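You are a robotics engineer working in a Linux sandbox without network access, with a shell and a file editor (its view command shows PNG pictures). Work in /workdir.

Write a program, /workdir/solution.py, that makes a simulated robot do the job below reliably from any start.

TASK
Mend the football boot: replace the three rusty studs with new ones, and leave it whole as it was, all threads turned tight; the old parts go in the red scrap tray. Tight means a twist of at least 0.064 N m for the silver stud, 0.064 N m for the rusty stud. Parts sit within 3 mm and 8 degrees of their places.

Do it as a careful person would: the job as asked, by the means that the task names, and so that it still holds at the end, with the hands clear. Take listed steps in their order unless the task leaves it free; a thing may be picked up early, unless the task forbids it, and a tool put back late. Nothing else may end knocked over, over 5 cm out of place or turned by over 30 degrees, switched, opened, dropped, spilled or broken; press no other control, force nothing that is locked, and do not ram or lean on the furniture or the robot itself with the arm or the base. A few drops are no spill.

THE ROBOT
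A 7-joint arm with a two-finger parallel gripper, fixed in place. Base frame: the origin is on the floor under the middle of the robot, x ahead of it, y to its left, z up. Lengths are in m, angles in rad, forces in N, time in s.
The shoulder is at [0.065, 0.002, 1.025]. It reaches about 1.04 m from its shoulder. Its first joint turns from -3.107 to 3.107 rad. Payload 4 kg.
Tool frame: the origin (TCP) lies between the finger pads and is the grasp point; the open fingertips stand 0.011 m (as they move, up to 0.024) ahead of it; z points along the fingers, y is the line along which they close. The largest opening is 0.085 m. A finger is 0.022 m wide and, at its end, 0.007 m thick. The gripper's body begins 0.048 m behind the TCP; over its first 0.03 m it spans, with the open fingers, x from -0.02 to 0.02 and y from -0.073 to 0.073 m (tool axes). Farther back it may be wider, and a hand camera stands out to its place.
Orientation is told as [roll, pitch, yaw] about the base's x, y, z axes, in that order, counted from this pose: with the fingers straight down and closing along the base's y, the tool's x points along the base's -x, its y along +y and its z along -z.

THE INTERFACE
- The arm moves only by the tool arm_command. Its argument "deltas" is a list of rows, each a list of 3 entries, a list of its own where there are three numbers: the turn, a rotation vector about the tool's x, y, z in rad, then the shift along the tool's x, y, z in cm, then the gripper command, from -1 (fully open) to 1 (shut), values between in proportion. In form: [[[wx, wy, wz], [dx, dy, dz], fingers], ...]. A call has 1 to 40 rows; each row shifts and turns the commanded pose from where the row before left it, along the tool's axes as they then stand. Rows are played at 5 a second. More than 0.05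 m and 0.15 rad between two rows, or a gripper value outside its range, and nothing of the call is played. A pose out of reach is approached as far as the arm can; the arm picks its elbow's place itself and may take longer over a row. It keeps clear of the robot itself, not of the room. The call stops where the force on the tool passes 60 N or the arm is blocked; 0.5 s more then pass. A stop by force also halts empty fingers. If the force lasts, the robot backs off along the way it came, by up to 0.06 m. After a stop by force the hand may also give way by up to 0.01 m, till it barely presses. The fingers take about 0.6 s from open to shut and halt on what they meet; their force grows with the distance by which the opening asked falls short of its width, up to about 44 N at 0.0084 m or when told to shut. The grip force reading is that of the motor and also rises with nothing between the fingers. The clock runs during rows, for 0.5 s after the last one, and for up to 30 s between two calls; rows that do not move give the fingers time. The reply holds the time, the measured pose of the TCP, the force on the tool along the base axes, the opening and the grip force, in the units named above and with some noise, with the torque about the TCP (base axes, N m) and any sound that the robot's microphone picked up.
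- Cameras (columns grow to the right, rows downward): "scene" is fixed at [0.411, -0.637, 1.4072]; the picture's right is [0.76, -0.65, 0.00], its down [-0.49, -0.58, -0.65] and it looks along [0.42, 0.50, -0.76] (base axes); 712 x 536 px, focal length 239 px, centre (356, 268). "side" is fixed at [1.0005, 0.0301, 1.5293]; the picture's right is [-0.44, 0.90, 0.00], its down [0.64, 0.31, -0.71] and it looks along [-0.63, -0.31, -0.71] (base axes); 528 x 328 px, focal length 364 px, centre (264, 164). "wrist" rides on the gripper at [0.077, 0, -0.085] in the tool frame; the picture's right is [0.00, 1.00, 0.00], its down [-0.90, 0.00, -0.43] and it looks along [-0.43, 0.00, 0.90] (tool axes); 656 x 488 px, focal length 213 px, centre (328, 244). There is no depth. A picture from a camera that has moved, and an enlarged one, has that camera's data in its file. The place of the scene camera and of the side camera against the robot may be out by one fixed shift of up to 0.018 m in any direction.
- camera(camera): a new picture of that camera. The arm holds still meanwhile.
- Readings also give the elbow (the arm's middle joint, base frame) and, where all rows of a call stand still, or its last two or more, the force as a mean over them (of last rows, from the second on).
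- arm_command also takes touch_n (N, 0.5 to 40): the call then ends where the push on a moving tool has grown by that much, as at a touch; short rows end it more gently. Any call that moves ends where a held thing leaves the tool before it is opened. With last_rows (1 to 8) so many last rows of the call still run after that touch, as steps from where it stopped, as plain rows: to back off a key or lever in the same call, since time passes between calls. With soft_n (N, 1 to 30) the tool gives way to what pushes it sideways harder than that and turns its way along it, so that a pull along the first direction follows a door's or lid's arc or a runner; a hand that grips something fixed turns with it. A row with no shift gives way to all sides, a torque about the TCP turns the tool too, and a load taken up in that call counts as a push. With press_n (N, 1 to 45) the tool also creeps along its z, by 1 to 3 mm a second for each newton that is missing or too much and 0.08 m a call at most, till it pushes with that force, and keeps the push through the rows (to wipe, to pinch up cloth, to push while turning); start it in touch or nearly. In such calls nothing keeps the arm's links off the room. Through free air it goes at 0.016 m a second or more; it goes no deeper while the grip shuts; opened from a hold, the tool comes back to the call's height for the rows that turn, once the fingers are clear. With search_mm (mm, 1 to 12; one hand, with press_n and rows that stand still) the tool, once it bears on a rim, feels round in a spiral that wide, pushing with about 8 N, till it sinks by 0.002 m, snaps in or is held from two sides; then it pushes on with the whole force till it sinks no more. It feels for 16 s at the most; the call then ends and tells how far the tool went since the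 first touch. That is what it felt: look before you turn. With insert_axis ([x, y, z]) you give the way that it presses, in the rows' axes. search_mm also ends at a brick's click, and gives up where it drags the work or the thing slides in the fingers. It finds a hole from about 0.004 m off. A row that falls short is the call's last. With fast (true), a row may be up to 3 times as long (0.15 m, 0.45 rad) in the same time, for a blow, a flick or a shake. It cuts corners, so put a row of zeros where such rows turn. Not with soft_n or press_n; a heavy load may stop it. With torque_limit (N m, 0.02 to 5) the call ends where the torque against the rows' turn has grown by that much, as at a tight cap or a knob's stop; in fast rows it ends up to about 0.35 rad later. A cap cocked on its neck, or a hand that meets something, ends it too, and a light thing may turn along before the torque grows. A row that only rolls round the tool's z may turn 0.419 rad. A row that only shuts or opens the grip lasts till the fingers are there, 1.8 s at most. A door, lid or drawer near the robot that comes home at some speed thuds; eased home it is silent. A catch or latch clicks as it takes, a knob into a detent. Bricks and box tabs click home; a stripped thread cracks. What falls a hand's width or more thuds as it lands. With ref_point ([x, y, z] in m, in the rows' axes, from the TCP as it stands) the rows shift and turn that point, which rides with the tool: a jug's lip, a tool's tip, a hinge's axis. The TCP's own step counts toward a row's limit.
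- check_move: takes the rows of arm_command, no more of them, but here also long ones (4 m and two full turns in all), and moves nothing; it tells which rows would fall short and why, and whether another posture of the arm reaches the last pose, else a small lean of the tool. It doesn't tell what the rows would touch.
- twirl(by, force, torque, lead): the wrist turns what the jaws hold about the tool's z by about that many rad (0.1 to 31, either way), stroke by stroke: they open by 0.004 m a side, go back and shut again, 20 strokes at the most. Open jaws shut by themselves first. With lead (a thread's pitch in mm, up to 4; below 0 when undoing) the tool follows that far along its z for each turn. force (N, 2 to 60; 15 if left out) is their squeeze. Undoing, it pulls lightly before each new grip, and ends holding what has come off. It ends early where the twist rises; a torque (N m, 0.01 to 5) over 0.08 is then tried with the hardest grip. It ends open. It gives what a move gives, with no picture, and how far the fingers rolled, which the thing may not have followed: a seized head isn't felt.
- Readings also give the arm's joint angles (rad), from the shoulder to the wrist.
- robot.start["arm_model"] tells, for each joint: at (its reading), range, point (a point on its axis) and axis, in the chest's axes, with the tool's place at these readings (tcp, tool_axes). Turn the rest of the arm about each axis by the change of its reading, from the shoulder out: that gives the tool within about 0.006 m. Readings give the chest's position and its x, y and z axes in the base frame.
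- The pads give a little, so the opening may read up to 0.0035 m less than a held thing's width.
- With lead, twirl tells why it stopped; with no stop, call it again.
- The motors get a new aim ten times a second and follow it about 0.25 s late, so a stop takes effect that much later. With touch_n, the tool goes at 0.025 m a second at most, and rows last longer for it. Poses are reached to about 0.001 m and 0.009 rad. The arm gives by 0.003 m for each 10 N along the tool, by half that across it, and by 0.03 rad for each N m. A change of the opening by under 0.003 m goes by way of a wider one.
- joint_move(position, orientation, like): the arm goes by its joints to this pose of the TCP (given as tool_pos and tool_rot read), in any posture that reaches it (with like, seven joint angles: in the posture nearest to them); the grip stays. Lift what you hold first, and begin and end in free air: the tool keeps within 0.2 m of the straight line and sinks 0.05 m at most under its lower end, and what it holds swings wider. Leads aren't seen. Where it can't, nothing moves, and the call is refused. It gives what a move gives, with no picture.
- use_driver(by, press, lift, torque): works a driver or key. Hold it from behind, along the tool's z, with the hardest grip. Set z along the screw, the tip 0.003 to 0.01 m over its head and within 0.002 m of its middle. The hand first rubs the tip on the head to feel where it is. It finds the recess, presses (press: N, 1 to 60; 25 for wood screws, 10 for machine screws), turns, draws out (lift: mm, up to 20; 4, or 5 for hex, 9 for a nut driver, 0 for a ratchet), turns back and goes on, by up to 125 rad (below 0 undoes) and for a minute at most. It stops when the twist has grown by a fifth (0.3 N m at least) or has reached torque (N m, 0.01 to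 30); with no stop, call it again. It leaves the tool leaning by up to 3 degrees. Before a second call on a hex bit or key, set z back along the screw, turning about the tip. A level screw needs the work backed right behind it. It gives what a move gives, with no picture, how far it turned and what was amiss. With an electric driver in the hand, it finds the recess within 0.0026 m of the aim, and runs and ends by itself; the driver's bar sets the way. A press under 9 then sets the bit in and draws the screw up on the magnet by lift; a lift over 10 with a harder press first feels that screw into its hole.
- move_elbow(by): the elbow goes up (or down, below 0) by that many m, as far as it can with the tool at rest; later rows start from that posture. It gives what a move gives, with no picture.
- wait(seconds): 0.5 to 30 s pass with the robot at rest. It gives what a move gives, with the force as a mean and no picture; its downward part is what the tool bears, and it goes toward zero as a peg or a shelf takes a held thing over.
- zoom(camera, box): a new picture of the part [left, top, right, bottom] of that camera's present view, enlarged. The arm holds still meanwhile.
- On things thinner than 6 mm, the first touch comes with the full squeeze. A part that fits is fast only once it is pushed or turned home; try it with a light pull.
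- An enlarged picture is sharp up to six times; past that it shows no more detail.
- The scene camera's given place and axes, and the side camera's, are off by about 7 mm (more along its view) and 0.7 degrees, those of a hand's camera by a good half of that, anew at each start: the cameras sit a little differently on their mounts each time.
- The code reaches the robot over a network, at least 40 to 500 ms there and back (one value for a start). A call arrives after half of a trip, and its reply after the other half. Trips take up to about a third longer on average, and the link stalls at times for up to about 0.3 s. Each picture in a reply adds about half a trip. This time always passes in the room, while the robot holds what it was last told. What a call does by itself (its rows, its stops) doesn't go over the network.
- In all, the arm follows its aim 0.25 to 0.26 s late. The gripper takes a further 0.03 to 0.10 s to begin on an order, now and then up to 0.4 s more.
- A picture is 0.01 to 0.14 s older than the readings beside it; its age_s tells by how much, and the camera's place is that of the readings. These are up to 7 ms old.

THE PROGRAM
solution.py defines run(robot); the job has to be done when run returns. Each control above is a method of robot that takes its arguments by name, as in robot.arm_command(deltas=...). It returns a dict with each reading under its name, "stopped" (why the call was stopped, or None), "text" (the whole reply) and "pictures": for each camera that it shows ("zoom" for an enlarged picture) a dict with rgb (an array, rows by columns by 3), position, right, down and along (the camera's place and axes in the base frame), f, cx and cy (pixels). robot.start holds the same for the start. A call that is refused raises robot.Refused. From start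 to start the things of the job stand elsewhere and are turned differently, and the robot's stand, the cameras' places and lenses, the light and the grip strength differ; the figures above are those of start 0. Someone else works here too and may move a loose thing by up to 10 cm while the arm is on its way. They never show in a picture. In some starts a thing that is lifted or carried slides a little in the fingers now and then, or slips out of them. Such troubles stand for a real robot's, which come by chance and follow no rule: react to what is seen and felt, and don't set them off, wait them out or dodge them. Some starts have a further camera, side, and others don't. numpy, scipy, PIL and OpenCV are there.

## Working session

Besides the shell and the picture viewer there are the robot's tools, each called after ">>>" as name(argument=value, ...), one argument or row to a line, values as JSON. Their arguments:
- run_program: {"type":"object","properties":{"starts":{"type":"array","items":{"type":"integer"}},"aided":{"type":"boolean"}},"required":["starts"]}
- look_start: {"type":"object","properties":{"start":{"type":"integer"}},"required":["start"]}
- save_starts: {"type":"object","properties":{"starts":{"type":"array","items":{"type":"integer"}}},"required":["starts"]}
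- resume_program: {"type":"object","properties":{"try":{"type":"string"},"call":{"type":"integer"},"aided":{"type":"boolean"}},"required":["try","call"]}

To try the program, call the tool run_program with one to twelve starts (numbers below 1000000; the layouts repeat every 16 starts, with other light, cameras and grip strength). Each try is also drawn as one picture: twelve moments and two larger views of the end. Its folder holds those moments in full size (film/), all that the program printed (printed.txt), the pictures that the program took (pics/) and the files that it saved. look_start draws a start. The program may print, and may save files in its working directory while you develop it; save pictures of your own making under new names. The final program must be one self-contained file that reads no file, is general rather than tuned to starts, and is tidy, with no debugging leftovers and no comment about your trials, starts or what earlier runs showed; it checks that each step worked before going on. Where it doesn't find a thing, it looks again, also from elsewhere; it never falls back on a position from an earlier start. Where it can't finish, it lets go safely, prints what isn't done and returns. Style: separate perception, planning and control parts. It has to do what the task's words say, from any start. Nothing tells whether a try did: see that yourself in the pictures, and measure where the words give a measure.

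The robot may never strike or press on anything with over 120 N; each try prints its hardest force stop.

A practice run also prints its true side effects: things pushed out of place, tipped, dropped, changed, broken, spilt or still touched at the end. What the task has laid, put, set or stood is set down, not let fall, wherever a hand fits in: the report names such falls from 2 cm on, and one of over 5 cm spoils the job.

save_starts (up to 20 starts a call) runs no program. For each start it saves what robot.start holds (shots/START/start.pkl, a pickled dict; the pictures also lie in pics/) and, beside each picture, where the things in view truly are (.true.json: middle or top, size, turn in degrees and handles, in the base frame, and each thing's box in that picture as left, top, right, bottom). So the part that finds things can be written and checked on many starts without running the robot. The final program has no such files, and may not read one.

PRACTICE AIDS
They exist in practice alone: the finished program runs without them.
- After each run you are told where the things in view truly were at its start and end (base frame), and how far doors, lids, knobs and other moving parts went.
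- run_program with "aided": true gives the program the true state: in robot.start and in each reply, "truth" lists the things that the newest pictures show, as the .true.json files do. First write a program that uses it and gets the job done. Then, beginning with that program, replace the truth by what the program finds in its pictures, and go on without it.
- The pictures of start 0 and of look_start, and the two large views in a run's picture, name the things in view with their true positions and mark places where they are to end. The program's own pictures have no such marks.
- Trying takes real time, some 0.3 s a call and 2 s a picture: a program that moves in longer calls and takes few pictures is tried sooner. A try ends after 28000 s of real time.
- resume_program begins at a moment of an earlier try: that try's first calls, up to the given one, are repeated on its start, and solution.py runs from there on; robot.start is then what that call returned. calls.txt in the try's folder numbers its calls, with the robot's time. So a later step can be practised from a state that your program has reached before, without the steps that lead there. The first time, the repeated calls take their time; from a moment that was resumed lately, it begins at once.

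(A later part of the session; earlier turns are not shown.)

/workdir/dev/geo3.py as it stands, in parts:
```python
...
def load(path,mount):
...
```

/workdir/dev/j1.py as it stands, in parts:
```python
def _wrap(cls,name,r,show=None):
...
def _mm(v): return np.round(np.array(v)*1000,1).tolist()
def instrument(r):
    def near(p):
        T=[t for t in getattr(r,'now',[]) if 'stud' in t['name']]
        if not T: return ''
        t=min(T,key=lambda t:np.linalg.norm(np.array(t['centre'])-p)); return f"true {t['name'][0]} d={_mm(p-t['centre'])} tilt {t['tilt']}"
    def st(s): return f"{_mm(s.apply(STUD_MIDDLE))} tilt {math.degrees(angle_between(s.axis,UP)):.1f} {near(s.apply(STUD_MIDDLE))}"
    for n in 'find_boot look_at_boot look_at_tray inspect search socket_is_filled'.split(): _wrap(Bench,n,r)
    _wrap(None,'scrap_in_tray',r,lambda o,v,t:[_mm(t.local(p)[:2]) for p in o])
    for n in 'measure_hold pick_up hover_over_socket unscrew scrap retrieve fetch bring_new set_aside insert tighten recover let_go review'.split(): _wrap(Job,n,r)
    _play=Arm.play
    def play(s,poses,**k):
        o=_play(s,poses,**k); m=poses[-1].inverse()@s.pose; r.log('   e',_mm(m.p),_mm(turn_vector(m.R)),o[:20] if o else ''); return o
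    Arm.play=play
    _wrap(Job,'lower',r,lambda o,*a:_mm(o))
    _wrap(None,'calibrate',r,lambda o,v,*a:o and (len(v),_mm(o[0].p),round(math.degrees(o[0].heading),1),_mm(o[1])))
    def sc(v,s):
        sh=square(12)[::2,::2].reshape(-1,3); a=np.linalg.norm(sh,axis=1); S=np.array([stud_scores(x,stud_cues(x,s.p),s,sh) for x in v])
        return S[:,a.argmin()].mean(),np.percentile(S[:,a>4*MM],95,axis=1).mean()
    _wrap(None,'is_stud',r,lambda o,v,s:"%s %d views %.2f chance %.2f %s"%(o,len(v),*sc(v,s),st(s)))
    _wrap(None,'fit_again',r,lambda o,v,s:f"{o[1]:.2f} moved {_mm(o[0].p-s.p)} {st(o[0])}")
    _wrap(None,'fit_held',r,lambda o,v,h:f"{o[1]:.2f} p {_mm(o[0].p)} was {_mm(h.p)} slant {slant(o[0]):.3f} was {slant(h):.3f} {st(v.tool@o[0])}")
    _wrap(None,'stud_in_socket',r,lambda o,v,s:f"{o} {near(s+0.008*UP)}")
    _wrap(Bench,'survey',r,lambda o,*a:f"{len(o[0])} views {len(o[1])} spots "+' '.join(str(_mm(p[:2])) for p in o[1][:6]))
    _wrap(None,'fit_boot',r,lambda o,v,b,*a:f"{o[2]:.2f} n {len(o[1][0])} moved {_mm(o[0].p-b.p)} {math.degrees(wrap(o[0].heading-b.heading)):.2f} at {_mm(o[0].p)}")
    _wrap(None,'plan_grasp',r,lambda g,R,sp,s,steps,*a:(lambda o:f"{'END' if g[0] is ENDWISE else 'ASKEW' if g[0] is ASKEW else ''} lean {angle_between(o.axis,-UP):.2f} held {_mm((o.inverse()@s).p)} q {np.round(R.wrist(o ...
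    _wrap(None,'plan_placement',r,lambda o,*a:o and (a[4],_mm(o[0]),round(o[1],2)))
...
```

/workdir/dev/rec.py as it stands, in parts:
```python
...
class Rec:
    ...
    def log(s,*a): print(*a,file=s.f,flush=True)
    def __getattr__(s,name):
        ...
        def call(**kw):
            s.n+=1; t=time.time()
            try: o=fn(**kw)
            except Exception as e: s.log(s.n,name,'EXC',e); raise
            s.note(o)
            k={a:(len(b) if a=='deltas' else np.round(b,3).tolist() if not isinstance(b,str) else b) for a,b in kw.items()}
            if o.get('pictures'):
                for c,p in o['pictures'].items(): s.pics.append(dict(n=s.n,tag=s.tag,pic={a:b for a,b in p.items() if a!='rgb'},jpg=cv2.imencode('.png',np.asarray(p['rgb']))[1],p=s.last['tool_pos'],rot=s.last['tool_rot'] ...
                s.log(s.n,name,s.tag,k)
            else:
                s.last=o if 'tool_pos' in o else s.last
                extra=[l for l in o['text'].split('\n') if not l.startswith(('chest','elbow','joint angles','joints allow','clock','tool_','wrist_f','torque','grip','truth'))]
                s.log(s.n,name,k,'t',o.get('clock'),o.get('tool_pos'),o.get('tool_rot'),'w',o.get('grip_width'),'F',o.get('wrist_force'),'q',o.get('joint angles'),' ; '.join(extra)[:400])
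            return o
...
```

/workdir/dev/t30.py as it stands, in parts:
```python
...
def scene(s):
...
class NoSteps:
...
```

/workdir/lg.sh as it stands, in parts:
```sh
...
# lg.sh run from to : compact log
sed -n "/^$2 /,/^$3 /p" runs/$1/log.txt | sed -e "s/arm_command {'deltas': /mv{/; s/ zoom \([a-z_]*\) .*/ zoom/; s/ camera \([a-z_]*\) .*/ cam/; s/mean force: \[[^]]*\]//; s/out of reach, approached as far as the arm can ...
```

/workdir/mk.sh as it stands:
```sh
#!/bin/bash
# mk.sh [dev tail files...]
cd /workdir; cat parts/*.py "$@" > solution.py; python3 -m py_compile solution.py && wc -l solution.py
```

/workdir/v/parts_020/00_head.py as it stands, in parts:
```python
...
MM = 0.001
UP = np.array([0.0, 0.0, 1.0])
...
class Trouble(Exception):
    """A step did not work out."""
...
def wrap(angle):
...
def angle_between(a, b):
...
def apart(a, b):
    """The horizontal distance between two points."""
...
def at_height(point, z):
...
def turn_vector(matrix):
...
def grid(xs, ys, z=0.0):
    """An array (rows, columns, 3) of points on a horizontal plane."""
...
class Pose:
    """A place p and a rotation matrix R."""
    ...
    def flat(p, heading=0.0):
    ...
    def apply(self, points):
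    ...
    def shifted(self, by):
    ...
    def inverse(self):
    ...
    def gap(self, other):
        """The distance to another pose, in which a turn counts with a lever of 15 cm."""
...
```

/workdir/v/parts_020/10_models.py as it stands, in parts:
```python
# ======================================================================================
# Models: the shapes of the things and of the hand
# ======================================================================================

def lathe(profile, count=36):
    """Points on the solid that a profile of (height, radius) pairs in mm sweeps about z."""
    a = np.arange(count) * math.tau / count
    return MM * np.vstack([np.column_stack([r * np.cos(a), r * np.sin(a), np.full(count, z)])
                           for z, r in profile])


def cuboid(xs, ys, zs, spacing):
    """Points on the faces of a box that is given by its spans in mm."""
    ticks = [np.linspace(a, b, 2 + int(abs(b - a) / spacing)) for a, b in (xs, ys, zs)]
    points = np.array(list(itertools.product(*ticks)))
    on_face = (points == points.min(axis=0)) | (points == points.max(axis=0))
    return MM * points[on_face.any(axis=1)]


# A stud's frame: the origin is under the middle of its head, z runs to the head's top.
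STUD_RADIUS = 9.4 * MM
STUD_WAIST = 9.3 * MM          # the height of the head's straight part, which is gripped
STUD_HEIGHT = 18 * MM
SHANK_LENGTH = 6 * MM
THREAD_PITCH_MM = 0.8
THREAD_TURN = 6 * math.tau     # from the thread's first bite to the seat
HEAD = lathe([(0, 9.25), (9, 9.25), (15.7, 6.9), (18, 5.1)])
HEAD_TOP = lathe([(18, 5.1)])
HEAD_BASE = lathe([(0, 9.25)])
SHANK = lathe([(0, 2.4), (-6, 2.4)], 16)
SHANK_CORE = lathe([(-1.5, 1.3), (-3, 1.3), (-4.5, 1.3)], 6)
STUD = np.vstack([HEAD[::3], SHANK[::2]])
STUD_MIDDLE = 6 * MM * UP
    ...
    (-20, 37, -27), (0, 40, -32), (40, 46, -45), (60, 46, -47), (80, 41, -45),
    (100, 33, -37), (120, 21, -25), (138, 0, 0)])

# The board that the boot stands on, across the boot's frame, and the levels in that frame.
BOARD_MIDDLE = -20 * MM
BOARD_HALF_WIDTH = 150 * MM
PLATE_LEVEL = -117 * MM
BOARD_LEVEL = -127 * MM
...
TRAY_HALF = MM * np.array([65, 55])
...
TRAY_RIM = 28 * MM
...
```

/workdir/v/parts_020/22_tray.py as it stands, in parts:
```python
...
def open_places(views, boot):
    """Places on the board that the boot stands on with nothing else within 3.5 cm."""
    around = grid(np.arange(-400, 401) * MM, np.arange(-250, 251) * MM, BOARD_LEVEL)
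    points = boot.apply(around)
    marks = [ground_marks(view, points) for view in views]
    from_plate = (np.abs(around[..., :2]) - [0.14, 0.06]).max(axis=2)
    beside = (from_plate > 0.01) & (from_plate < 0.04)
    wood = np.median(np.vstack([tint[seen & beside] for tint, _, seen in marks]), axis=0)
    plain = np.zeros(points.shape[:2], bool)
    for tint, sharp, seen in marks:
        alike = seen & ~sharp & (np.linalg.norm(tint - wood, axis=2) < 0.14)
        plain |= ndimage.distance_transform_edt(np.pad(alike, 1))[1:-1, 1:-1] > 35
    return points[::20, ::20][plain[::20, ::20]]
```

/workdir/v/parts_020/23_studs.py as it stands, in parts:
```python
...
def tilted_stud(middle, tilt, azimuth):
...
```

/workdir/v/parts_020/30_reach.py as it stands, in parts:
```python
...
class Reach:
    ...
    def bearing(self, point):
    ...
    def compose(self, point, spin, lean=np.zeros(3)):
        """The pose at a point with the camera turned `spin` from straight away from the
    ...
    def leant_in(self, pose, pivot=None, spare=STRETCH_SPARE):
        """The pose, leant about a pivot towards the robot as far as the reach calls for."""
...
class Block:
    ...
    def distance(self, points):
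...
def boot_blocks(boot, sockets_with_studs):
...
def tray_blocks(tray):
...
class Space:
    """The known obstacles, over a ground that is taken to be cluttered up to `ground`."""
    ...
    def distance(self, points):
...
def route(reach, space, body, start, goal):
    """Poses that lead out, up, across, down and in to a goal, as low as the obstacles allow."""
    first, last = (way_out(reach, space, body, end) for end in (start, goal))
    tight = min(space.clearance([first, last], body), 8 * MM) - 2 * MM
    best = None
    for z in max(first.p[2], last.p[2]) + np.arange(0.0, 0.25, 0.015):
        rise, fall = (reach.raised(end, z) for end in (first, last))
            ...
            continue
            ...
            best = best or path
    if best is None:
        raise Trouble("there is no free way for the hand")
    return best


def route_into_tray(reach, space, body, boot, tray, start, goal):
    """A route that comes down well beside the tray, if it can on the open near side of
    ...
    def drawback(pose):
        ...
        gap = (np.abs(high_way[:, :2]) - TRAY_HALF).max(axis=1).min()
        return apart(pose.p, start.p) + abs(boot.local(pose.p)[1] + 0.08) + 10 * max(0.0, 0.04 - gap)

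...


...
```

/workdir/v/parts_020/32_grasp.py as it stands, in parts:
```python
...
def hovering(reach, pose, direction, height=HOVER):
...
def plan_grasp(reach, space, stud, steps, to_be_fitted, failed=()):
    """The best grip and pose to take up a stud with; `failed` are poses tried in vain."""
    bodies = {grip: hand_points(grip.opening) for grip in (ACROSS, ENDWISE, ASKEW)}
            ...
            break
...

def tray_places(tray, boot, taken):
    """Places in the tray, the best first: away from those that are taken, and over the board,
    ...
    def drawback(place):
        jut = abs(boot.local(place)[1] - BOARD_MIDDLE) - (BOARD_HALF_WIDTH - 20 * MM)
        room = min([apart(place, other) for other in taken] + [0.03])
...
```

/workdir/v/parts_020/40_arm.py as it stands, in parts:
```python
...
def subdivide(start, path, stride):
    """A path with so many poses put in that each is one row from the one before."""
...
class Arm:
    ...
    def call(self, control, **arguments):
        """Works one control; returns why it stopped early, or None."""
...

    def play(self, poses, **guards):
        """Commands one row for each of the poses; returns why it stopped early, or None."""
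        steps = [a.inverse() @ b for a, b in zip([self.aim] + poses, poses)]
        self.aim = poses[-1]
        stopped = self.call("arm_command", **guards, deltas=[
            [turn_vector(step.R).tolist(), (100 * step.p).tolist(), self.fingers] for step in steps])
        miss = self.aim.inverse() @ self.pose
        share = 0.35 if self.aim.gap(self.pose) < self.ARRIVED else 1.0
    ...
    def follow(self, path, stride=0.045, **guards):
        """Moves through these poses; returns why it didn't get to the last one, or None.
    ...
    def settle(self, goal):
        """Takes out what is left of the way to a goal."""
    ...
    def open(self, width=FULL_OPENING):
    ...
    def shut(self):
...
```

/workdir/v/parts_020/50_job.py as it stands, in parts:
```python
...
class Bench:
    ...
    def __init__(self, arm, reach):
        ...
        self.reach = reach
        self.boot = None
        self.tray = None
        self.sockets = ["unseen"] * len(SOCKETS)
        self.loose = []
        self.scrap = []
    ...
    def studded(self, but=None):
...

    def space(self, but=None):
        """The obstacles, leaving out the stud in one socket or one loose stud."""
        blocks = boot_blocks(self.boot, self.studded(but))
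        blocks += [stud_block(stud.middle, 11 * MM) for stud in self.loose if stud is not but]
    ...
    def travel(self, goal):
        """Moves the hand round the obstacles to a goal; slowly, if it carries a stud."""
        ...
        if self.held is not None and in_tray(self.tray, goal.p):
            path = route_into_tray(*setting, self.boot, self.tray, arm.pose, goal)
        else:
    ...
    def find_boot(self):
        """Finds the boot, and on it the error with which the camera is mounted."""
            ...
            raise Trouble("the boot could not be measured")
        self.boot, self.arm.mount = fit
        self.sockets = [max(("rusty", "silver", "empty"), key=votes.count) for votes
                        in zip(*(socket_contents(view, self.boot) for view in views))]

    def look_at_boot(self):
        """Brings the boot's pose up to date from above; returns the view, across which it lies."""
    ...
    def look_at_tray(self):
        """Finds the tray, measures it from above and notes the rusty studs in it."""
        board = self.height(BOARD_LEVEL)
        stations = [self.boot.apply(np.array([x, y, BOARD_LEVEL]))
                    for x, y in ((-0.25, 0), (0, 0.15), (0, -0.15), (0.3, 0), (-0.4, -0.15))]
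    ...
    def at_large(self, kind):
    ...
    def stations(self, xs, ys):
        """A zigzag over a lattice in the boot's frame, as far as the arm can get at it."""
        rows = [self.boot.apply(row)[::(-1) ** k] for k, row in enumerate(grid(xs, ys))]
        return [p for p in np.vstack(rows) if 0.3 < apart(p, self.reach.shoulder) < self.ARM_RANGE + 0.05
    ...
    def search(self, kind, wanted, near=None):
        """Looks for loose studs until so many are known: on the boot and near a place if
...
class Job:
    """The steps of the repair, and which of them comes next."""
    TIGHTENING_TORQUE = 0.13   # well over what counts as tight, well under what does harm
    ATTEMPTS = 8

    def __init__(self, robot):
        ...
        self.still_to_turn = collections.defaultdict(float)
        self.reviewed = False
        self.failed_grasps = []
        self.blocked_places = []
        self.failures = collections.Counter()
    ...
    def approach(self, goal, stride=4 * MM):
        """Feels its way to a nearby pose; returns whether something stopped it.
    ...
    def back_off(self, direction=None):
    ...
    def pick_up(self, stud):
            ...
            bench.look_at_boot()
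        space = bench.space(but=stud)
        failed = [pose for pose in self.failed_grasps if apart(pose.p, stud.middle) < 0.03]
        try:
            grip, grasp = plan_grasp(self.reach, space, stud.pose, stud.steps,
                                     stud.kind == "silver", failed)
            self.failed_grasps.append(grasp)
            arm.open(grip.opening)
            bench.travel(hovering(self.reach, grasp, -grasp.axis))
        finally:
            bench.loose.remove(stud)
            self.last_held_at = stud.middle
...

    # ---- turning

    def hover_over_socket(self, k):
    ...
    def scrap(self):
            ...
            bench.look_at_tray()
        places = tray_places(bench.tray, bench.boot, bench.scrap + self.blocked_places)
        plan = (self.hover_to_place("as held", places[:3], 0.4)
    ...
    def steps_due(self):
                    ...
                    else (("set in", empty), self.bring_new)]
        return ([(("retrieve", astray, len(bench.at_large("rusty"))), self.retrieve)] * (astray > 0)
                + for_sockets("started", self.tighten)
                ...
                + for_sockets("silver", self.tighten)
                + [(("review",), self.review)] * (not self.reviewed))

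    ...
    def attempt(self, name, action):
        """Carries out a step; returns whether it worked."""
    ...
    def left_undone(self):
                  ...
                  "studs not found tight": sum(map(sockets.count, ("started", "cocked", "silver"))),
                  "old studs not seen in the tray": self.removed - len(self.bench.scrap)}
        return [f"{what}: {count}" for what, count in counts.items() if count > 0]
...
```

```bash
cd /workdir && python3 - <<'EOF'
import re
def sub(path, old, new, n=1):
    s=open(path).read(); assert s.count(old)>=1, (path, old); 
    if n==1: assert s.count(old)==1, (path, old, s.count(old))
    open(path,'w').write(s.replace(old,new))
sub('parts/10_models.py','''    (100, 33, -37), (120, 21, -25), (138, 0, 0)])
''','''    (100, 33, -37), (120, 21, -25), (138, 0, 0)])
BOOT_WAIST = MM * np.array([-18, 5, -2])     # where the sole is narrow enough to be gripped
WAIST_WIDTH = 64 * MM
PLATE_HALF = MM * np.array([140, 60])        # the foot of the boot's stand
''')
sub('parts/22_tray.py','[0.14, 0.06]).max(axis=2)','PLATE_HALF).max(axis=2)')
sub('parts/32_grasp.py','''    """The best grip and pose to take up a stud with; `failed` are poses tried in vain."""''',
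 '''    """The best grip and pose to take up a stud with, or None; `failed` are poses tried in vain."""''')
sub('parts/32_grasp.py','''    if best is None:
        raise Trouble("a stud lies where the hand can't get at it")
    return best
''','''    return best
''')
sub('parts/32_grasp.py','''def tray_places(tray, boot, taken):''','''def tray_places(tray, board, taken):''')
sub('parts/32_grasp.py','''jut = abs(boot.local(place)[1]''','''jut = abs(board.local(place)[1]''')
open('parts/32_grasp.py','a').write('''# ======================================================================================
# Planning: moving the boot out of the way
# ======================================================================================

def on_plate(boot, point):
    local = boot.local(point)
    return (np.abs(local[:2]) < PLATE_HALF).all() and local[2] > PLATE_LEVEL


def boot_grasp(reach, boot):
    """The hand's pose that holds the boot across its waist."""
    waist = boot.apply(BOOT_WAIST)
    spin = (boot.heading - reach.bearing(waist) + math.pi / 2) % math.pi - math.pi / 2
    return reach.leant_in(reach.compose(waist, spin))


def boot_places(reach, boot, board, tray, studs):
    """Poses to either side of the boot's, the nearest first, in which it would stand on the
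    board within reach, clear of the tray and of the loose studs at these points."""
    rim = tray.apply(grid(*np.linspace(-TRAY_HALF, TRAY_HALF, 9).T, TRAY_RIM / 2)).reshape(-1, 3)
    others = np.vstack([rim] + [stud for stud in studs if not on_plate(boot, stud)])
    for shift in (-45, 45, -65, 65, -85, -100):
        place = boot.shifted(shift * MM * boot.R[:, 1])
        if (abs(board.local(place.p)[1] - BOARD_MIDDLE) < BOARD_HALF_WIDTH - PLATE_HALF[1] - 5 * MM
                and angle_between(boot_grasp(reach, place).axis, -UP) < 0.03
                and Space(boot_blocks(place, []), 0.0).distance(others).min() > 18 * MM):
            yield place


''')
J='parts/50_job.py'
sub(J,'''        self.boot = None
        self.tray = None
        self.sockets''','''        self.boot = None
        self.board = None          # the boot's pose as it was first found
        self.tray = None
        self.sockets''')
sub(J,'''    def space(self, but=None):
        """The obstacles, leaving out the stud in one socket or one loose stud."""
        blocks = boot_blocks(self.boot, self.studded(but))''','''    def space(self, but=None, boot=None):
        """The obstacles, leaving out the stud in one socket or one loose stud; with the boot
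        where it stands, or at another pose."""
        blocks = boot_blocks(boot or self.boot, self.studded(but))''')
sub(J,'route_into_tray(*setting, self.boot, self.tray','route_into_tray(*setting, self.board, self.tray')
sub(J,'''        self.boot, self.arm.mount = fit
''','''        self.boot, self.arm.mount = fit
        self.board = self.boot
''')
sub(J,'stations = [self.boot.apply(np.array([x, y, BOARD_LEVEL]))','stations = [self.board.apply(np.array([x, y, BOARD_LEVEL]))')
sub(J,'''"""A zigzag over a lattice in the boot's frame, as far''','''"""A zigzag over a lattice along the board, as far''')
sub(J,'rows = [self.boot.apply(row)','rows = [self.board.apply(row)')
sub(J,'tray_places(bench.tray, bench.boot,','tray_places(bench.tray, bench.board,')
sub('parts/30_reach.py','def route_into_tray(reach, space, body, boot, tray','def route_into_tray(reach, space, body, board, tray')
sub('parts/30_reach.py','abs(boot.local(pose.p)[1] + 0.08)','abs(board.local(pose.p)[1] + 0.08)')
sub(J,'''        self.reviewed = False
        self.failed_grasps''','''        self.reviewed = False
        self.boot_moved_from = None
        self.failed_grasps''')
sub(J,'''        space = bench.space(but=stud)
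        failed = [pose for pose in self.failed_grasps if apart(pose.p, stud.middle) < 0.03]
        try:
            grip, grasp = plan_grasp(self.reach, space, stud.pose, stud.steps,
                                     stud.kind == "silver", failed)
            self.failed_grasps''','''        failed = [pose for pose in self.failed_grasps if apart(pose.p, stud.middle) < 0.03]
        try:
            plan = plan_grasp(self.reach, bench.space(but=stud), stud.pose, stud.steps,
                              stud.kind == "silver", failed)
            if plan is None:
                self.make_room(stud)
                raise Trouble("a stud lay where the hand could not get at it")
            grip, grasp = plan
            self.failed_grasps''')
sub(J,'''    # ---- turning
''','''    # ---- moving the boot

    def move_boot(self, place):
        """Takes the boot by its waist, lifts it just off the board and stands it at a place."""
        arm, bench = self.arm, self.bench
        grasp = boot_grasp(self.reach, bench.boot)
        arm.open()
        bench.travel(hovering(self.reach, grasp, UP))
        arm.settle(hovering(self.reach, grasp, UP))
        if self.approach(grasp):
            raise Trouble("the hand touched something on its way to the boot")
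        try:
            arm.shut()
            if abs(arm.opening - WAIST_WIDTH) > 10 * MM:
                raise Trouble("the fingers missed the boot")
            grasp, lift = arm.pose, self.BOOT_LIFT * UP
            release = place @ bench.boot.inverse() @ grasp
            arm.follow([grasp.shifted(lift)], 2 * MM)
            arm.follow([release.shifted(lift)], 4 * MM, touch_n=10.0)
            arm.follow([Pose(at_height(arm.pose.p, grasp.p[2]), release.R)], 2 * MM)
            bench.boot = bench.boot.shifted(at_height(arm.pose.p - grasp.p, 0.0))
        finally:
            arm.open()
        self.back_off(UP)
        bench.look_at_boot()
        if bench.boot.gap(place) > 15 * MM:
            raise Trouble("the boot did not get to its place")

    def make_room(self, stud):
        """Moves the boot aside, if that lets the hand get at a stud."""
        bench = self.bench
        for place in boot_places(self.reach, bench.boot, bench.board, bench.tray,
                                 [other.middle for other in bench.loose]):
            pose = stud.pose.shifted((place.p - bench.boot.p) * on_plate(bench.boot, stud.middle))
            if plan_grasp(self.reach, bench.space(stud, place), pose, stud.steps, stud.kind == "silver"):
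                self.boot_moved_from = self.boot_moved_from or bench.boot
                return self.move_boot(place)

    def put_boot_back(self):
        self.bench.look_at_boot()
        if self.bench.boot.gap(self.boot_moved_from) > 15 * MM:
            self.move_boot(self.boot_moved_from)
        self.boot_moved_from = None

    # ---- turning
''')
sub(J,'''    ATTEMPTS = 8
''','''    BOOT_LIFT = 8 * MM
    ATTEMPTS = 8
''')
sub(J,'''                + [(("review",)''','''                + [(("put the boot back",), self.put_boot_back)] * (self.boot_moved_from is not None)
                + [(("review",)''')
sub(J,'''                  "old studs not seen in the tray": self.removed - len(self.bench.scrap)}''',
'''                  "old studs not seen in the tray": self.removed - len(self.bench.scrap),
                  "things not put back": int(self.boot_moved_from is not None)}''')
sub('dev/j1.py',"""_wrap(None,'plan_grasp',r,lambda g,R,sp,s,steps,*a:(lambda""","""_wrap(None,'plan_grasp',r,lambda g,R,sp,s,steps,*a:g and (lambda""")
sub('dev/j1.py',"let_go review'","let_go review move_boot make_room put_boot_back'")
EOF
./mk.sh; tail -c 300 parts/32_grasp.py | cat -A | tail -5; awk 'length>105{print FILENAME": "FNR}' parts/*.py
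cat > dev/t43.py <<'EOF'
import sys; A=sys.argv[1:]; sys.argv=['x','none']
exec(open('/workdir/dev/t30.py').read())
for s in map(int,A):
    R,boot,tray,loose=scene(s); rng=np.random.default_rng(0); print('layout',s,'r',round(apart(boot.p,R.shoulder),2))
    def space(b): return Space(boot_blocks(b,range(6))+tray_blocks(tray),0.784)
    for y in (115,100,85,72,50,35,-35,-50,-72):
        o=f'{y:4d} '
        for x in (-90,-30,40,100):
            place=boot.apply(np.array([x*MM,y*MM,PLATE_LEVEL if abs(y)<60 else BOARD_LEVEL]))
            if space(boot).distance(place+0.012*UP)<0.008: o+='   #     '; continue
            st=tilted_stud(place,math.pi/2,rng.uniform(0,math.tau)); st=st.shifted((place[2]-st.apply(STUD)[:,2].min())*UP); t0=time.process_time()
            if plan_grasp(R,space(boot),st,NoSteps(),True): o+='   ok    '; continue
            m=st.apply(STUD_MIDDLE); r='  --'
            for p in boot_places(R,boot,boot,tray,[m]):
                if plan_grasp(R,space(p),st.shifted((p.p-boot.p)*on_plate(boot,m)),NoSteps(),True): r='%4d'%round(boot.local(p.p)[1]/MM); break
            o+=f'{r} {time.process_time()-t0:2.0f}s '
        print(o,flush=True)
EOF
(timeout 550 python3 dev/t43.py 10 5 > /tmp/a.txt &  timeout 550 python3 dev/t43.py 13 8 > /tmp/b.txt; wait); cat /tmp/a.txt /tmp/b.txt
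```

```text
2176 solution.py
                and angle_between(boot_grasp(reach, place).axis, -UP) < 0.03$
                and Space(boot_blocks(place, []), 0.0).distance(others).min() > 18 * MM):$
            yield place$
$
$
layout 10 r 0.63
 115    ok       ok       ok       ok    
 100    ok       ok     -45  4s    ok    
  85  -45  6s  -45  6s  -45  6s  -45  6s 
  72  -45  6s  -45  7s  -45  7s  -45  6s 
  50  -65 27s  -65 24s   -- 42s  -65 30s 
  35    #        #       -- 46s   -- 43s 
 -35    #        #       -- 56s    ok    
 -50   45 20s    ok       ok       ok    
 -72   45 13s    ok       ok       ok    
layout 5 r 0.49
 115    ok       ok       ok       ok    
 100    ok       ok       ok       ok    
  85    ok       ok       ok       ok    
  72    ok       ok       ok       ok    
  50    ok       ok       ok       ok    
  35    #        #        ok       ok    
layout 13 r 0.68
 115  -45  1s  -45  2s  -45  2s  -45  2s 
 100  -45  2s  -45  2s  -45  2s  -45  2s 
  85  -45  3s  -45  3s  -45  3s  -45  4s 
  72  -45  3s  -45  5s  -45  5s  -45  5s 
  50   -- 30s -100 32s   -- 28s   -- 32s 
  35    #        #       -- 39s   -- 33s 
 -35    #        #       -- 41s    ok    
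 -50   -- 42s    ok       ok       ok    
 -72   -- 10s    ok       ok       ok    
layout 8 r 0.58
 115    ok       ok       ok       ok    
 100    ok       ok       ok       ok    
  85    ok       ok       ok       ok    
  72    ok       ok     -45  9s  -45 10s 
  50  -45 15s    ok    -100 51s    ok    
```

```bash
cd /workdir
cat > dev/m1.py <<'EOF'

# dev test: moves the boot aside and back
def _run(r):
    job=Job(r); b=job.bench
    def truth(tag):
        o=r.r.camera(camera='scene'); T=o.get('truth') or []
        r.log('TRUTH',tag,[(t['name'],t.get('centre',t.get('top')),t.get('yaw'),t.get('tilt')) for t in T if 'boot' in t['name'] or ('stud' in t['name'] and t['centre'][2]>0.86)])
    b.find_boot(); b.look_at_tray(); b.search('silver',3); b.look_at_boot(); home=b.boot; truth('home')
    places=list(boot_places(job.reach,b.boot,b.board,b.tray,[s.middle for s in b.loose]))
    r.log('PLACES',[_mm(home.local(p.p)) for p in places])
    for p in places[:1]+places[-1:]:
        job.boot_moved_from=home
        job.attempt(('move',),lambda:job.move_boot(p)); r.log('AT',_mm(p.local(b.boot.p)),math.degrees(wrap(b.boot.heading-p.heading))); truth('aside')
        job.attempt(('back',),job.put_boot_back); r.log('BACK',_mm(home.local(b.boot.p)),math.degrees(wrap(b.boot.heading-home.heading))); truth('back')
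EOF
./mk.sh dev/rec.py dev/j1.py dev/m1.py
```

```text
2262 solution.py
```

>>> run_program(
  starts=[10,13,41,46],
  aided=true,
)

```text
start 10: the program ran to its end; ended at 187 s after 102 calls; force stops 0; side effects: none; picture: runs/021_start10/film.png
truly, at the start (base frame, m): silver stud middle [0.291, -0.562, 0.766], turned -62.0 degrees; silver stud middle [0.588, -0.496, 0.766], turned -77.0 degrees; silver stud middle [0.279, -0.498, 0.766], turned -163.0 degrees; silver stud middle [0.439, -0.542, 0.887], turned -135.0 degrees; silver stud middle [0.544, -0.382, 0.887], turned -135.0 degrees; silver stud middle [0.572, -0.411, 0.887], turned -135.0 degrees; rusty stud middle [0.445, -0.467, 0.887], turned -135.0 degrees; rusty stud middle [0.488, -0.51, 0.887], turned -135.0 degrees; rusty stud middle [0.411, -0.514, 0.887], turned -135.0 degrees; scrap tray top [0.658, -0.269, 0.758], turned -135.0 degrees
truly, at the end (base frame, m): silver stud middle [0.291, -0.562, 0.766], turned -62.0 degrees; silver stud middle [0.588, -0.496, 0.766], turned -77.0 degrees; silver stud middle [0.279, -0.498, 0.766], turned -163.0 degrees; silver stud middle [0.429, -0.532, 0.887], turned -135.0 degrees; silver stud middle [0.532, -0.372, 0.887], turned -135.0 degrees; silver stud middle [0.56, -0.4, 0.887], turned -135.0 degrees; rusty stud middle [0.434, -0.457, 0.887], turned -135.0 degrees; rusty stud middle [0.477, -0.5, 0.887], turned -135.0 degrees; rusty stud middle [0.4, -0.504, 0.887], turned -135.0 degrees; scrap tray top [0.658, -0.269, 0.758], turned -135.0 degrees; football boot middle [0.48, -0.453, 0.817], turned -135.0 degrees; boot kit board middle [0.477, -0.449, 0.752], turned -135.0 degrees; red scrap tray middle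 [0.658, -0.269, 0.768], turned -135.0 degrees
move: the boot did not get to its place
move: the boot did not get to its place
back: the boot did not get to its place

start 13: the program ran to its end; ended at 109 s after 54 calls; force stops 0; side effects: none; picture: runs/021_start13/film.png
truly, at the start (base frame, m): silver stud middle [0.382, -0.473, 0.766], turned -83.0 degrees; silver stud middle [0.276, -0.568, 0.766], turned 17.0 degrees; silver stud middle [0.263, -0.67, 0.766], turned -154.0 degrees; silver stud middle [0.474, -0.578, 0.887], turned -135.0 degrees; silver stud middle [0.579, -0.418, 0.887], turned -135.0 degrees; silver stud middle [0.607, -0.446, 0.887], turned -135.0 degrees; rusty stud middle [0.48, -0.503, 0.887], turned -135.0 degrees; rusty stud middle [0.523, -0.546, 0.887], turned -135.0 degrees; rusty stud middle [0.446, -0.549, 0.887], turned -135.0 degrees; scrap tray top [0.693, -0.304, 0.758], turned -135.0 degrees
truly, at the end (base frame, m): silver stud middle [0.382, -0.473, 0.766], turned -83.0 degrees; silver stud middle [0.276, -0.568, 0.766], turned 17.0 degrees; silver stud middle [0.263, -0.67, 0.766], turned -154.0 degrees; silver stud middle [0.474, -0.578, 0.887], turned -135.0 degrees; silver stud middle [0.579, -0.418, 0.887], turned -135.0 degrees; silver stud middle [0.607, -0.446, 0.887], turned -135.0 degrees; rusty stud middle [0.48, -0.503, 0.887], turned -135.0 degrees; rusty stud middle [0.523, -0.546, 0.887], turned -135.0 degrees; rusty stud middle [0.446, -0.549, 0.887], turned -135.0 degrees; scrap tray top [0.693, -0.304, 0.758], turned -135.0 degrees; football boot middle [0.527, -0.499, 0.817], turned -135.0 degrees; boot kit board middle [0.513, -0.484, 0.752], turned -135.0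 degrees; red scrap tray middle [0.693, -0.304, 0.768], turned -135.0 degrees

start 41: the program ran to its end; ended at 181 s after 100 calls; force stops 0; side effects: none; picture: runs/021_start41/film.png
truly, at the start (base frame, m): silver stud middle [0.409, -0.663, 0.766], turned -38.0 degrees; silver stud middle [0.25, -0.707, 0.752], turned -66.0 degrees; silver stud middle [0.196, -0.624, 0.752], turned 150.0 degrees; silver stud middle [0.474, -0.507, 0.887], turned -135.0 degrees; silver stud middle [0.579, -0.347, 0.887], turned -135.0 degrees; silver stud middle [0.607, -0.375, 0.887], turned -135.0 degrees; rusty stud middle [0.48, -0.432, 0.887], turned -135.0 degrees; rusty stud middle [0.523, -0.475, 0.887], turned -135.0 degrees; rusty stud middle [0.446, -0.479, 0.887], turned -135.0 degrees; scrap tray top [0.693, -0.233, 0.758], turned -135.0 degrees
truly, at the end (base frame, m): silver stud middle [0.409, -0.663, 0.766], turned -38.0 degrees; silver stud middle [0.25, -0.707, 0.752], turned -66.0 degrees; silver stud middle [0.196, -0.624, 0.752], turned 150.0 degrees; silver stud middle [0.469, -0.502, 0.887], turned -135.0 degrees; silver stud middle [0.574, -0.343, 0.887], turned -135.0 degrees; silver stud middle [0.602, -0.371, 0.887], turned -135.0 degrees; rusty stud middle [0.475, -0.427, 0.887], turned -135.0 degrees; rusty stud middle [0.518, -0.471, 0.887], turned -135.0 degrees; rusty stud middle [0.441, -0.474, 0.887], turned -135.0 degrees; scrap tray top [0.693, -0.233, 0.758], turned -135.0 degrees; football boot middle [0.521, -0.423, 0.817], turned -135.0 degrees; boot kit board middle [0.513, -0.414, 0.752], turned -135.0 degrees; red scrap tray middle [0.693, -0.233, 0.768], turned -135.0 degrees
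move: the boot did not get to its place
move: the boot did not get to its place

start 46: the program ran to its end; ended at 188 s after 96 calls; force stops 0; side effects: none; picture: runs/021_start46/film.png
truly, at the start (base frame, m): silver stud middle [0.3, -0.564, 0.766], turned -162.0 degrees; silver stud middle [0.425, -0.649, 0.766], turned 90.0 degrees; silver stud middle [0.344, -0.67, 0.766], turned -65.0 degrees; silver stud middle [0.51, -0.472, 0.887], turned -135.0 degrees; silver stud middle [0.614, -0.312, 0.887], turned -135.0 degrees; silver stud middle [0.643, -0.34, 0.887], turned -135.0 degrees; rusty stud middle [0.515, -0.397, 0.887], turned -135.0 degrees; rusty stud middle [0.558, -0.44, 0.887], turned -135.0 degrees; rusty stud middle [0.481, -0.443, 0.887], turned -135.0 degrees; scrap tray top [0.728, -0.198, 0.758], turned -135.0 degrees
truly, at the end (base frame, m): silver stud middle [0.3, -0.564, 0.766], turned -162.0 degrees; silver stud middle [0.425, -0.649, 0.766], turned 90.0 degrees; silver stud middle [0.344, -0.67, 0.766], turned -65.0 degrees; silver stud middle [0.507, -0.468, 0.887], turned -135.0 degrees; silver stud middle [0.61, -0.308, 0.887], turned -135.0 degrees; silver stud middle [0.639, -0.336, 0.887], turned -135.0 degrees; rusty stud middle [0.512, -0.393, 0.887], turned -135.0 degrees; rusty stud middle [0.555, -0.436, 0.887], turned -135.0 degrees; rusty stud middle [0.478, -0.44, 0.887], turned -135.0 degrees; scrap tray top [0.728, -0.198, 0.758], turned -135.0 degrees; football boot middle [0.558, -0.389, 0.817], turned -135.0 degrees; boot kit board middle [0.548, -0.378, 0.752], turned -135.0 degrees; red scrap tray middle [0.728, -0.198, 0.768], turned -135.0 degrees
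move: the boot did not get to its place
move: the boot did not get to its place
```

```bash
cd /workdir && for s in 10 41; do echo == $s; sed -n '/PLACES/,/^AT/p' runs/021_start$s/log.txt | sed -e "s/arm_command {'deltas': /mv{/; s/mean force: \[[^]]*\]//; s/ q \[[^]]*\]//; s/; the commanded pose is now the measured one//; s/, / /g" | cut -c1-230; done; grep PLACES runs/021_start*/log.txt
```

```text
== 10
PLACES [[0.0 -45.0 0.0] [-0.0 -65.0 0.0] [-0.0 -85.0 0.0] [-0.0 -100.0 0.0]]
>> move_boot ['']
60 mv{2} t 120.1 [0.4368 -0.4079 0.9714] [0.0 -0.002 2.356] w 0.0851 F [0.9 -0.3 -0.3] 
61 mv{18} t 124.5 [0.5084 -0.4539 0.911] [0.002 0.0 0.782] w 0.0851 F [-0.2 -0.2 -0.6] 
   e [0.2 -0.6 0.4] [-2.0 -0.0 0.7] 
62 arm_command {'touch_n': 3.0 'deltas': 9} t 126.9 [0.5084 -0.453 0.8797] [0.002 0.0 0.784] w 0.0851 F [-0.4 0.0 0.0] 
   e [-0.5 0.0 -0.3] [-2.0 0.0 -1.3] 
63 mv{2} t 128.7 [0.5084 -0.4531 0.8798] [-0.002 0.002 0.782] w 0.0677 F [0.9 -1.3 0.2] 
64 mv{5} t 130.3 [0.5084 -0.4528 0.8804] [0.005 -0.005 0.78] w 0.0677 F [0.8 -0.4 -11.9] 
   e [-0.2 0.2 7.4] [-7.0 -7.0 2.0] 
65 arm_command {'touch_n': 10.0 'deltas': 12} t 131.8 [0.5007 -0.445 0.8809] [0.007 -0.007 0.78] w 0.0677 F [-2.1 1.7 -2.6] stopped in row 5: the force on the tool changed by as much as was asked; the commanded pose now lies on th
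   e [-0.3 -33.8 7.0] [-9.0 -9.0 2.0] stopped in row 5: th
66 mv{1} t 132.7 [0.5007 -0.4448 0.8808] [0.004 0.004 0.78] w 0.0677 F [-2.0 3.4 -0.8] 
   e [-0.1 0.1 -1.0] [-6.0 2.0 2.0] 
67 mv{2} t 134.3 [0.5007 -0.4449 0.8809] [0.004 0.004 0.78] w 0.0854 F [0.4 -0.8 0.1] 
68 mv{5} t 135.9 [0.5023 -0.4461 0.914] [-0.007 0.003 0.78] w 0.0854 F [-0.2 0.0 -0.4] 
   e [-0.3 -2.0 -1.1] [11.0 -1.0 0.0] 
>> look_at_boot []
69 mv{18} t 140.2 [0.4308 -0.3996 0.9707] [0.0 0.005 2.358] w 0.0854 F [0.4 -0.8 0.2] 
   e [0.7 -0.7 0.7] [0.0 5.0 -4.5] 
70 zoom look_at_boot {'camera': 'wrist' 'box': [29.876 0.0 627.127 444.297]}
  = fit_boot 0.96 n 267 moved [-0.5 -0.6 0.0] 0.19 at [483.5 -454.8 881.4] 0.1s
!! move_boot the boot did not get to its place
AT [0.4 33.7 0.0] 0.1855009306464124
== 41
PLACES [[0.0 -45.0 0.0] [-0.0 45.0 0.0] [0.0 -65.0 0.0] [0.0 -85.0 0.0] [-0.0 -100.0 0.0]]
>> move_boot ['']
66 mv{2} t 133.8 [0.4721 -0.3754 0.9714] [0.0 -0.004 2.354] w 0.0853 F [0.2 -0.5 0.5] 
67 mv{18} t 138.8 [0.545 -0.4186 0.9129] [-0.002 0.0 -2.358] w 0.0853 F [-0.1 0.3 -1.2] 
   e [0.5 1.2 -1.1] [2.0 0.0 3.1] 
68 mv{1} t 139.6 [0.5441 -0.4172 0.912] [-0.004 0.0 -2.358] w 0.0853 F [0.2 0.1 -0.8] 
   e [0.8 -0.4 -0.2] [4.0 0.0 3.1] 
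69 mv{1} t 140.3 [0.544 -0.4172 0.9124] [-0.004 0.0 -2.349] w 0.0853 F [0.3 0.3 0.5] 
   e [0.7 -0.5 -0.6] [4.0 -0.0 -5.9] 
70 mv{1} t 141.1 [0.5439 -0.4174 0.9112] [-0.004 0.0 -2.349] w 0.0853 F [0.0 -0.5 -0.2] 
   e [0.5 -0.4 0.6] [4.0 -0.0 -5.9] 
71 arm_command {'touch_n': 3.0 'deltas': 9} t 143.5 [0.5444 -0.4181 0.8793] [0.004 -0.004 -2.358] w 0.0853 F [-0.6 0.8 0.8] 
   e [0.4 0.4 0.5] [-4.0 -4.0 3.1] 
72 mv{2} t 144.7 [0.544 -0.4176 0.8788] [0.003 0.005 -2.358] w 0.0676 F [-1.6 1.0 -0.3] 
73 mv{4} t 146.1 [0.5441 -0.4172 0.8791] [-0.002 0.009 -2.359] w 0.0676 F [1.4 -0.1 -11.8] 
   e [0.3 -0.2 7.7] [5.0 4.0 1.0] 
74 arm_command {'touch_n': 10.0 'deltas': 12} t 147.1 [0.5416 -0.4147 0.8794] [-0.003 0.007 -2.358] w 0.0676 F [-3.7 2.4 -0.5] stopped in row 2: the force on the tool changed by as much as was asked; the commanded pose now lies on
   e [0.4 41.2 7.5] [6.0 2.0 -0.0] stopped in row 2: th
75 mv{1} t 147.9 [0.5416 -0.4147 0.8794] [-0.003 0.007 -2.358] w 0.0676 F [-4.6 4.5 -0.9] 
   e [0.0 0.0 -0.6] [6.0 2.0 -0.0] 
76 mv{2} t 149.5 [0.5416 -0.4147 0.8795] [-0.003 0.007 -2.359] w 0.0852 F [0.0 -0.6 0.4] 
77 mv{5} t 151.1 [0.543 -0.4169 0.9121] [0.005 0.005 -2.358] w 0.0852 F [-0.8 0.4 0.5] 
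   e [-0.6 2.5 -0.6] [-8.0 -2.0 -1.0] 
>> look_at_boot []
78 mv{18} t 155.4 [0.4715 -0.3696 0.9715] [0.0 0.007 2.356] w 0.0852 F [0.0 0.1 -0.2] 
   e [0.3 -0.9 0.3] [-0.0 7.0 1.5] 
79 zoom look_at_boot {'camera': 'wrist' 'box': [53.03 0.0 613.254 416.752]}
  = fit_boot 1.00 n 273 moved [-0.1 -0.7 0.0] 0.16 at [525.1 -425.1 881.8] 0.1s
!! move_boot the boot did not get to its place
AT [0.2 41.7 0.0] 0.15735832222191967
runs/021_start10/log.txt:PLACES [[0.0, -45.0, 0.0], [-0.0, -65.0, 0.0], [-0.0, -85.0, 0.0], [-0.0, -100.0, 0.0]]
runs/021_start13/log.txt:PLACES []
runs/021_start41/log.txt:PLACES [[0.0, -45.0, 0.0], [-0.0, 45.0, 0.0], [0.0, -65.0, 0.0], [0.0, -85.0, 0.0], [-0.0, -100.0, 0.0]]
runs/021_start46/log.txt:PLACES [[0.0, -45.0, 0.0], [-0.0, 45.0, 0.0], [-0.0, -65.0, 0.0], [0.0, 65.0, 0.0], [0.0, -85.0, 0.0], [0.0, -100.0, 0.0]]
```

```bash
cd /workdir && grep -m1 "stopped in row 5" runs/021_start10/log.txt | sed 's/.*stopped in/stopped in/' && python3 - <<'EOF'
def sub(path, old, new):
    s=open(path).read(); assert s.count(old)==1, (path, old, s.count(old))
    open(path,'w').write(s.replace(old,new))
sub('parts/40_arm.py','''    def play(self, poses, **guards):
        """Commands one row for each of the poses; returns why it stopped early, or None."""
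        steps = [a.inverse() @ b for a, b in zip([self.aim] + poses, poses)]
        self.aim = poses[-1]
        stopped = self.call("arm_command", **guards, deltas=[
            [turn_vector(step.R).tolist(), (100 * step.p).tolist(), self.fingers] for step in steps])
        miss''','''    def command(self, poses, **guards):
        """Commands one row for each of the poses; returns why it stopped early, or None."""
        steps = [a.inverse() @ b for a, b in zip([self.aim] + poses, poses)]
        self.aim = poses[-1]
        return self.call("arm_command", **guards, deltas=[
            [turn_vector(step.R).tolist(), (100 * step.p).tolist(), self.fingers] for step in steps])

    def haul(self, motion, stride, **guards):
        """Moves the commanded pose by a motion in the base frame, however far the arm gives
        under its load."""
        poses = subdivide(self.aim, [motion @ self.aim], stride)
        while poses and not self.command(poses[:40], **guards):
            poses = poses[40:]

    def play(self, poses, **guards):
        """Commands poses with the arm unloaded, so that the readings correct the aim."""
        stopped = self.command(poses, **guards)
        miss''')
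sub('parts/50_job.py','''            grasp, lift = arm.pose, self.BOOT_LIFT * UP
            release = place @ bench.boot.inverse() @ grasp
            arm.follow([grasp.shifted(lift)], 2 * MM)
            arm.follow([release.shifted(lift)], 4 * MM, touch_n=10.0)
            arm.follow([Pose(at_height(arm.pose.p, grasp.p[2]), release.R)], 2 * MM)
''','''            grasp = arm.pose
            for _ in range(12):
                if arm.pose.p[2] < grasp.p[2] + self.BOOT_LIFT:
                    arm.haul(Pose.flat(4 * MM * UP), 2 * MM)
            arm.haul(place @ bench.boot.inverse(), 4 * MM, touch_n=15.0)
            arm.haul(Pose.flat((grasp.p - arm.aim.p) * UP), 1 * MM)
''')
sub('parts/50_job.py','BOOT_LIFT = 8 * MM','BOOT_LIFT = 5 * MM')
sub('parts/10_models.py','WAIST_WIDTH = 64 * MM','WAIST_WIDTH = 68 * MM')
sub('parts/50_job.py','''        return ([(("retrieve", astray, len(bench.at_large("rusty"))), self.retrieve)] * (astray > 0)''',
'''        lying_about = tuple(len(bench.at_large(kind)) for kind in ("rusty", "silver"))
        return ([(("retrieve", astray, *lying_about), self.retrieve)] * (astray > 0)''')
sub('dev/rec.py',"'F',o.get('wrist_force'),","'F',o.get('wrist_force'),'T',o.get('torque'),")
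EOF
./mk.sh dev/rec.py dev/j1.py dev/m1.py
```

```text
stopped in row 5: the force on the tool changed by as much as was asked; the commanded pose now lies on the row's line, as far along as the tool got
2275 solution.py
```

>>> run_program(
  starts=[10,46],
  aided=true,
)

```text
start 10: the program ran to its end; ended at 261 s after 162 calls; force stops 0; side effects: none; picture: runs/022_start10/film.png
truly, at the start (base frame, m): silver stud middle [0.291, -0.562, 0.766], turned -62.0 degrees; silver stud middle [0.588, -0.496, 0.766], turned -77.0 degrees; silver stud middle [0.279, -0.498, 0.766], turned -163.0 degrees; silver stud middle [0.439, -0.542, 0.887], turned -135.0 degrees; silver stud middle [0.544, -0.382, 0.887], turned -135.0 degrees; silver stud middle [0.572, -0.411, 0.887], turned -135.0 degrees; rusty stud middle [0.445, -0.467, 0.887], turned -135.0 degrees; rusty stud middle [0.488, -0.51, 0.887], turned -135.0 degrees; rusty stud middle [0.411, -0.514, 0.887], turned -135.0 degrees; scrap tray top [0.658, -0.269, 0.758], turned -135.0 degrees
truly, at the end (base frame, m): silver stud middle [0.291, -0.562, 0.766], turned -62.0 degrees; silver stud middle [0.588, -0.496, 0.766], turned -77.0 degrees; silver stud middle [0.279, -0.498, 0.766], turned -163.0 degrees; silver stud middle [0.413, -0.522, 0.887], turned -133.0 degrees; silver stud middle [0.513, -0.358, 0.887], turned -133.0 degrees; silver stud middle [0.542, -0.386, 0.887], turned -133.0 degrees; rusty stud middle [0.417, -0.447, 0.887], turned -133.0 degrees; rusty stud middle [0.461, -0.488, 0.887], turned -133.0 degrees; rusty stud middle [0.384, -0.494, 0.887], turned -133.0 degrees; scrap tray top [0.658, -0.269, 0.758], turned -135.0 degrees; football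 boot middle [0.463, -0.441, 0.817], turned -133.0 degrees; boot kit board middle [0.477, -0.449, 0.752], turned -135.0 degrees; red scrap tray middle [0.658, -0.269, 0.768], turned -135.0 degrees
move: the boot did not get to its place
back: the boot did not get to its place
move: the boot did not get to its place
back: the boot did not get to its place

start 46: the program ran to its end; ended at 285 s after 165 calls; force stops 0; side effects: boot was pushed out of place; picture: runs/022_start46/film.png
truly, at the start (base frame, m): silver stud middle [0.3, -0.564, 0.766], turned -162.0 degrees; silver stud middle [0.425, -0.649, 0.766], turned 90.0 degrees; silver stud middle [0.344, -0.67, 0.766], turned -65.0 degrees; silver stud middle [0.51, -0.472, 0.887], turned -135.0 degrees; silver stud middle [0.614, -0.312, 0.887], turned -135.0 degrees; silver stud middle [0.643, -0.34, 0.887], turned -135.0 degrees; rusty stud middle [0.515, -0.397, 0.887], turned -135.0 degrees; rusty stud middle [0.558, -0.44, 0.887], turned -135.0 degrees; rusty stud middle [0.481, -0.443, 0.887], turned -135.0 degrees; scrap tray top [0.728, -0.198, 0.758], turned -135.0 degrees
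truly, at the end (base frame, m): silver stud middle [0.3, -0.564, 0.766], turned -162.0 degrees; silver stud middle [0.425, -0.649, 0.766], turned 90.0 degrees; silver stud middle [0.344, -0.67, 0.766], turned -65.0 degrees; silver stud middle [0.448, -0.415, 0.887], turned -133.0 degrees; silver stud middle [0.546, -0.251, 0.887], turned -133.0 degrees; silver stud middle [0.575, -0.278, 0.887], turned -133.0 degrees; rusty stud middle [0.451, -0.34, 0.887], turned -133.0 degrees; rusty stud middle [0.496, -0.381, 0.887], turned -133.0 degrees; rusty stud middle [0.419, -0.388, 0.887], turned -133.0 degrees; scrap tray top [0.728, -0.198, 0.758], turned -135.0 degrees; football boot middle [0.497, -0.333, 0.817], turned -133.0 degrees; boot kit board middle [0.548, -0.378, 0.752], turned -135.0 degrees; red scrap tray middle [0.728, -0.198, 0.768], turned -135.0 degrees
back: the boot did not get to its place
back: the boot did not get to its place
```

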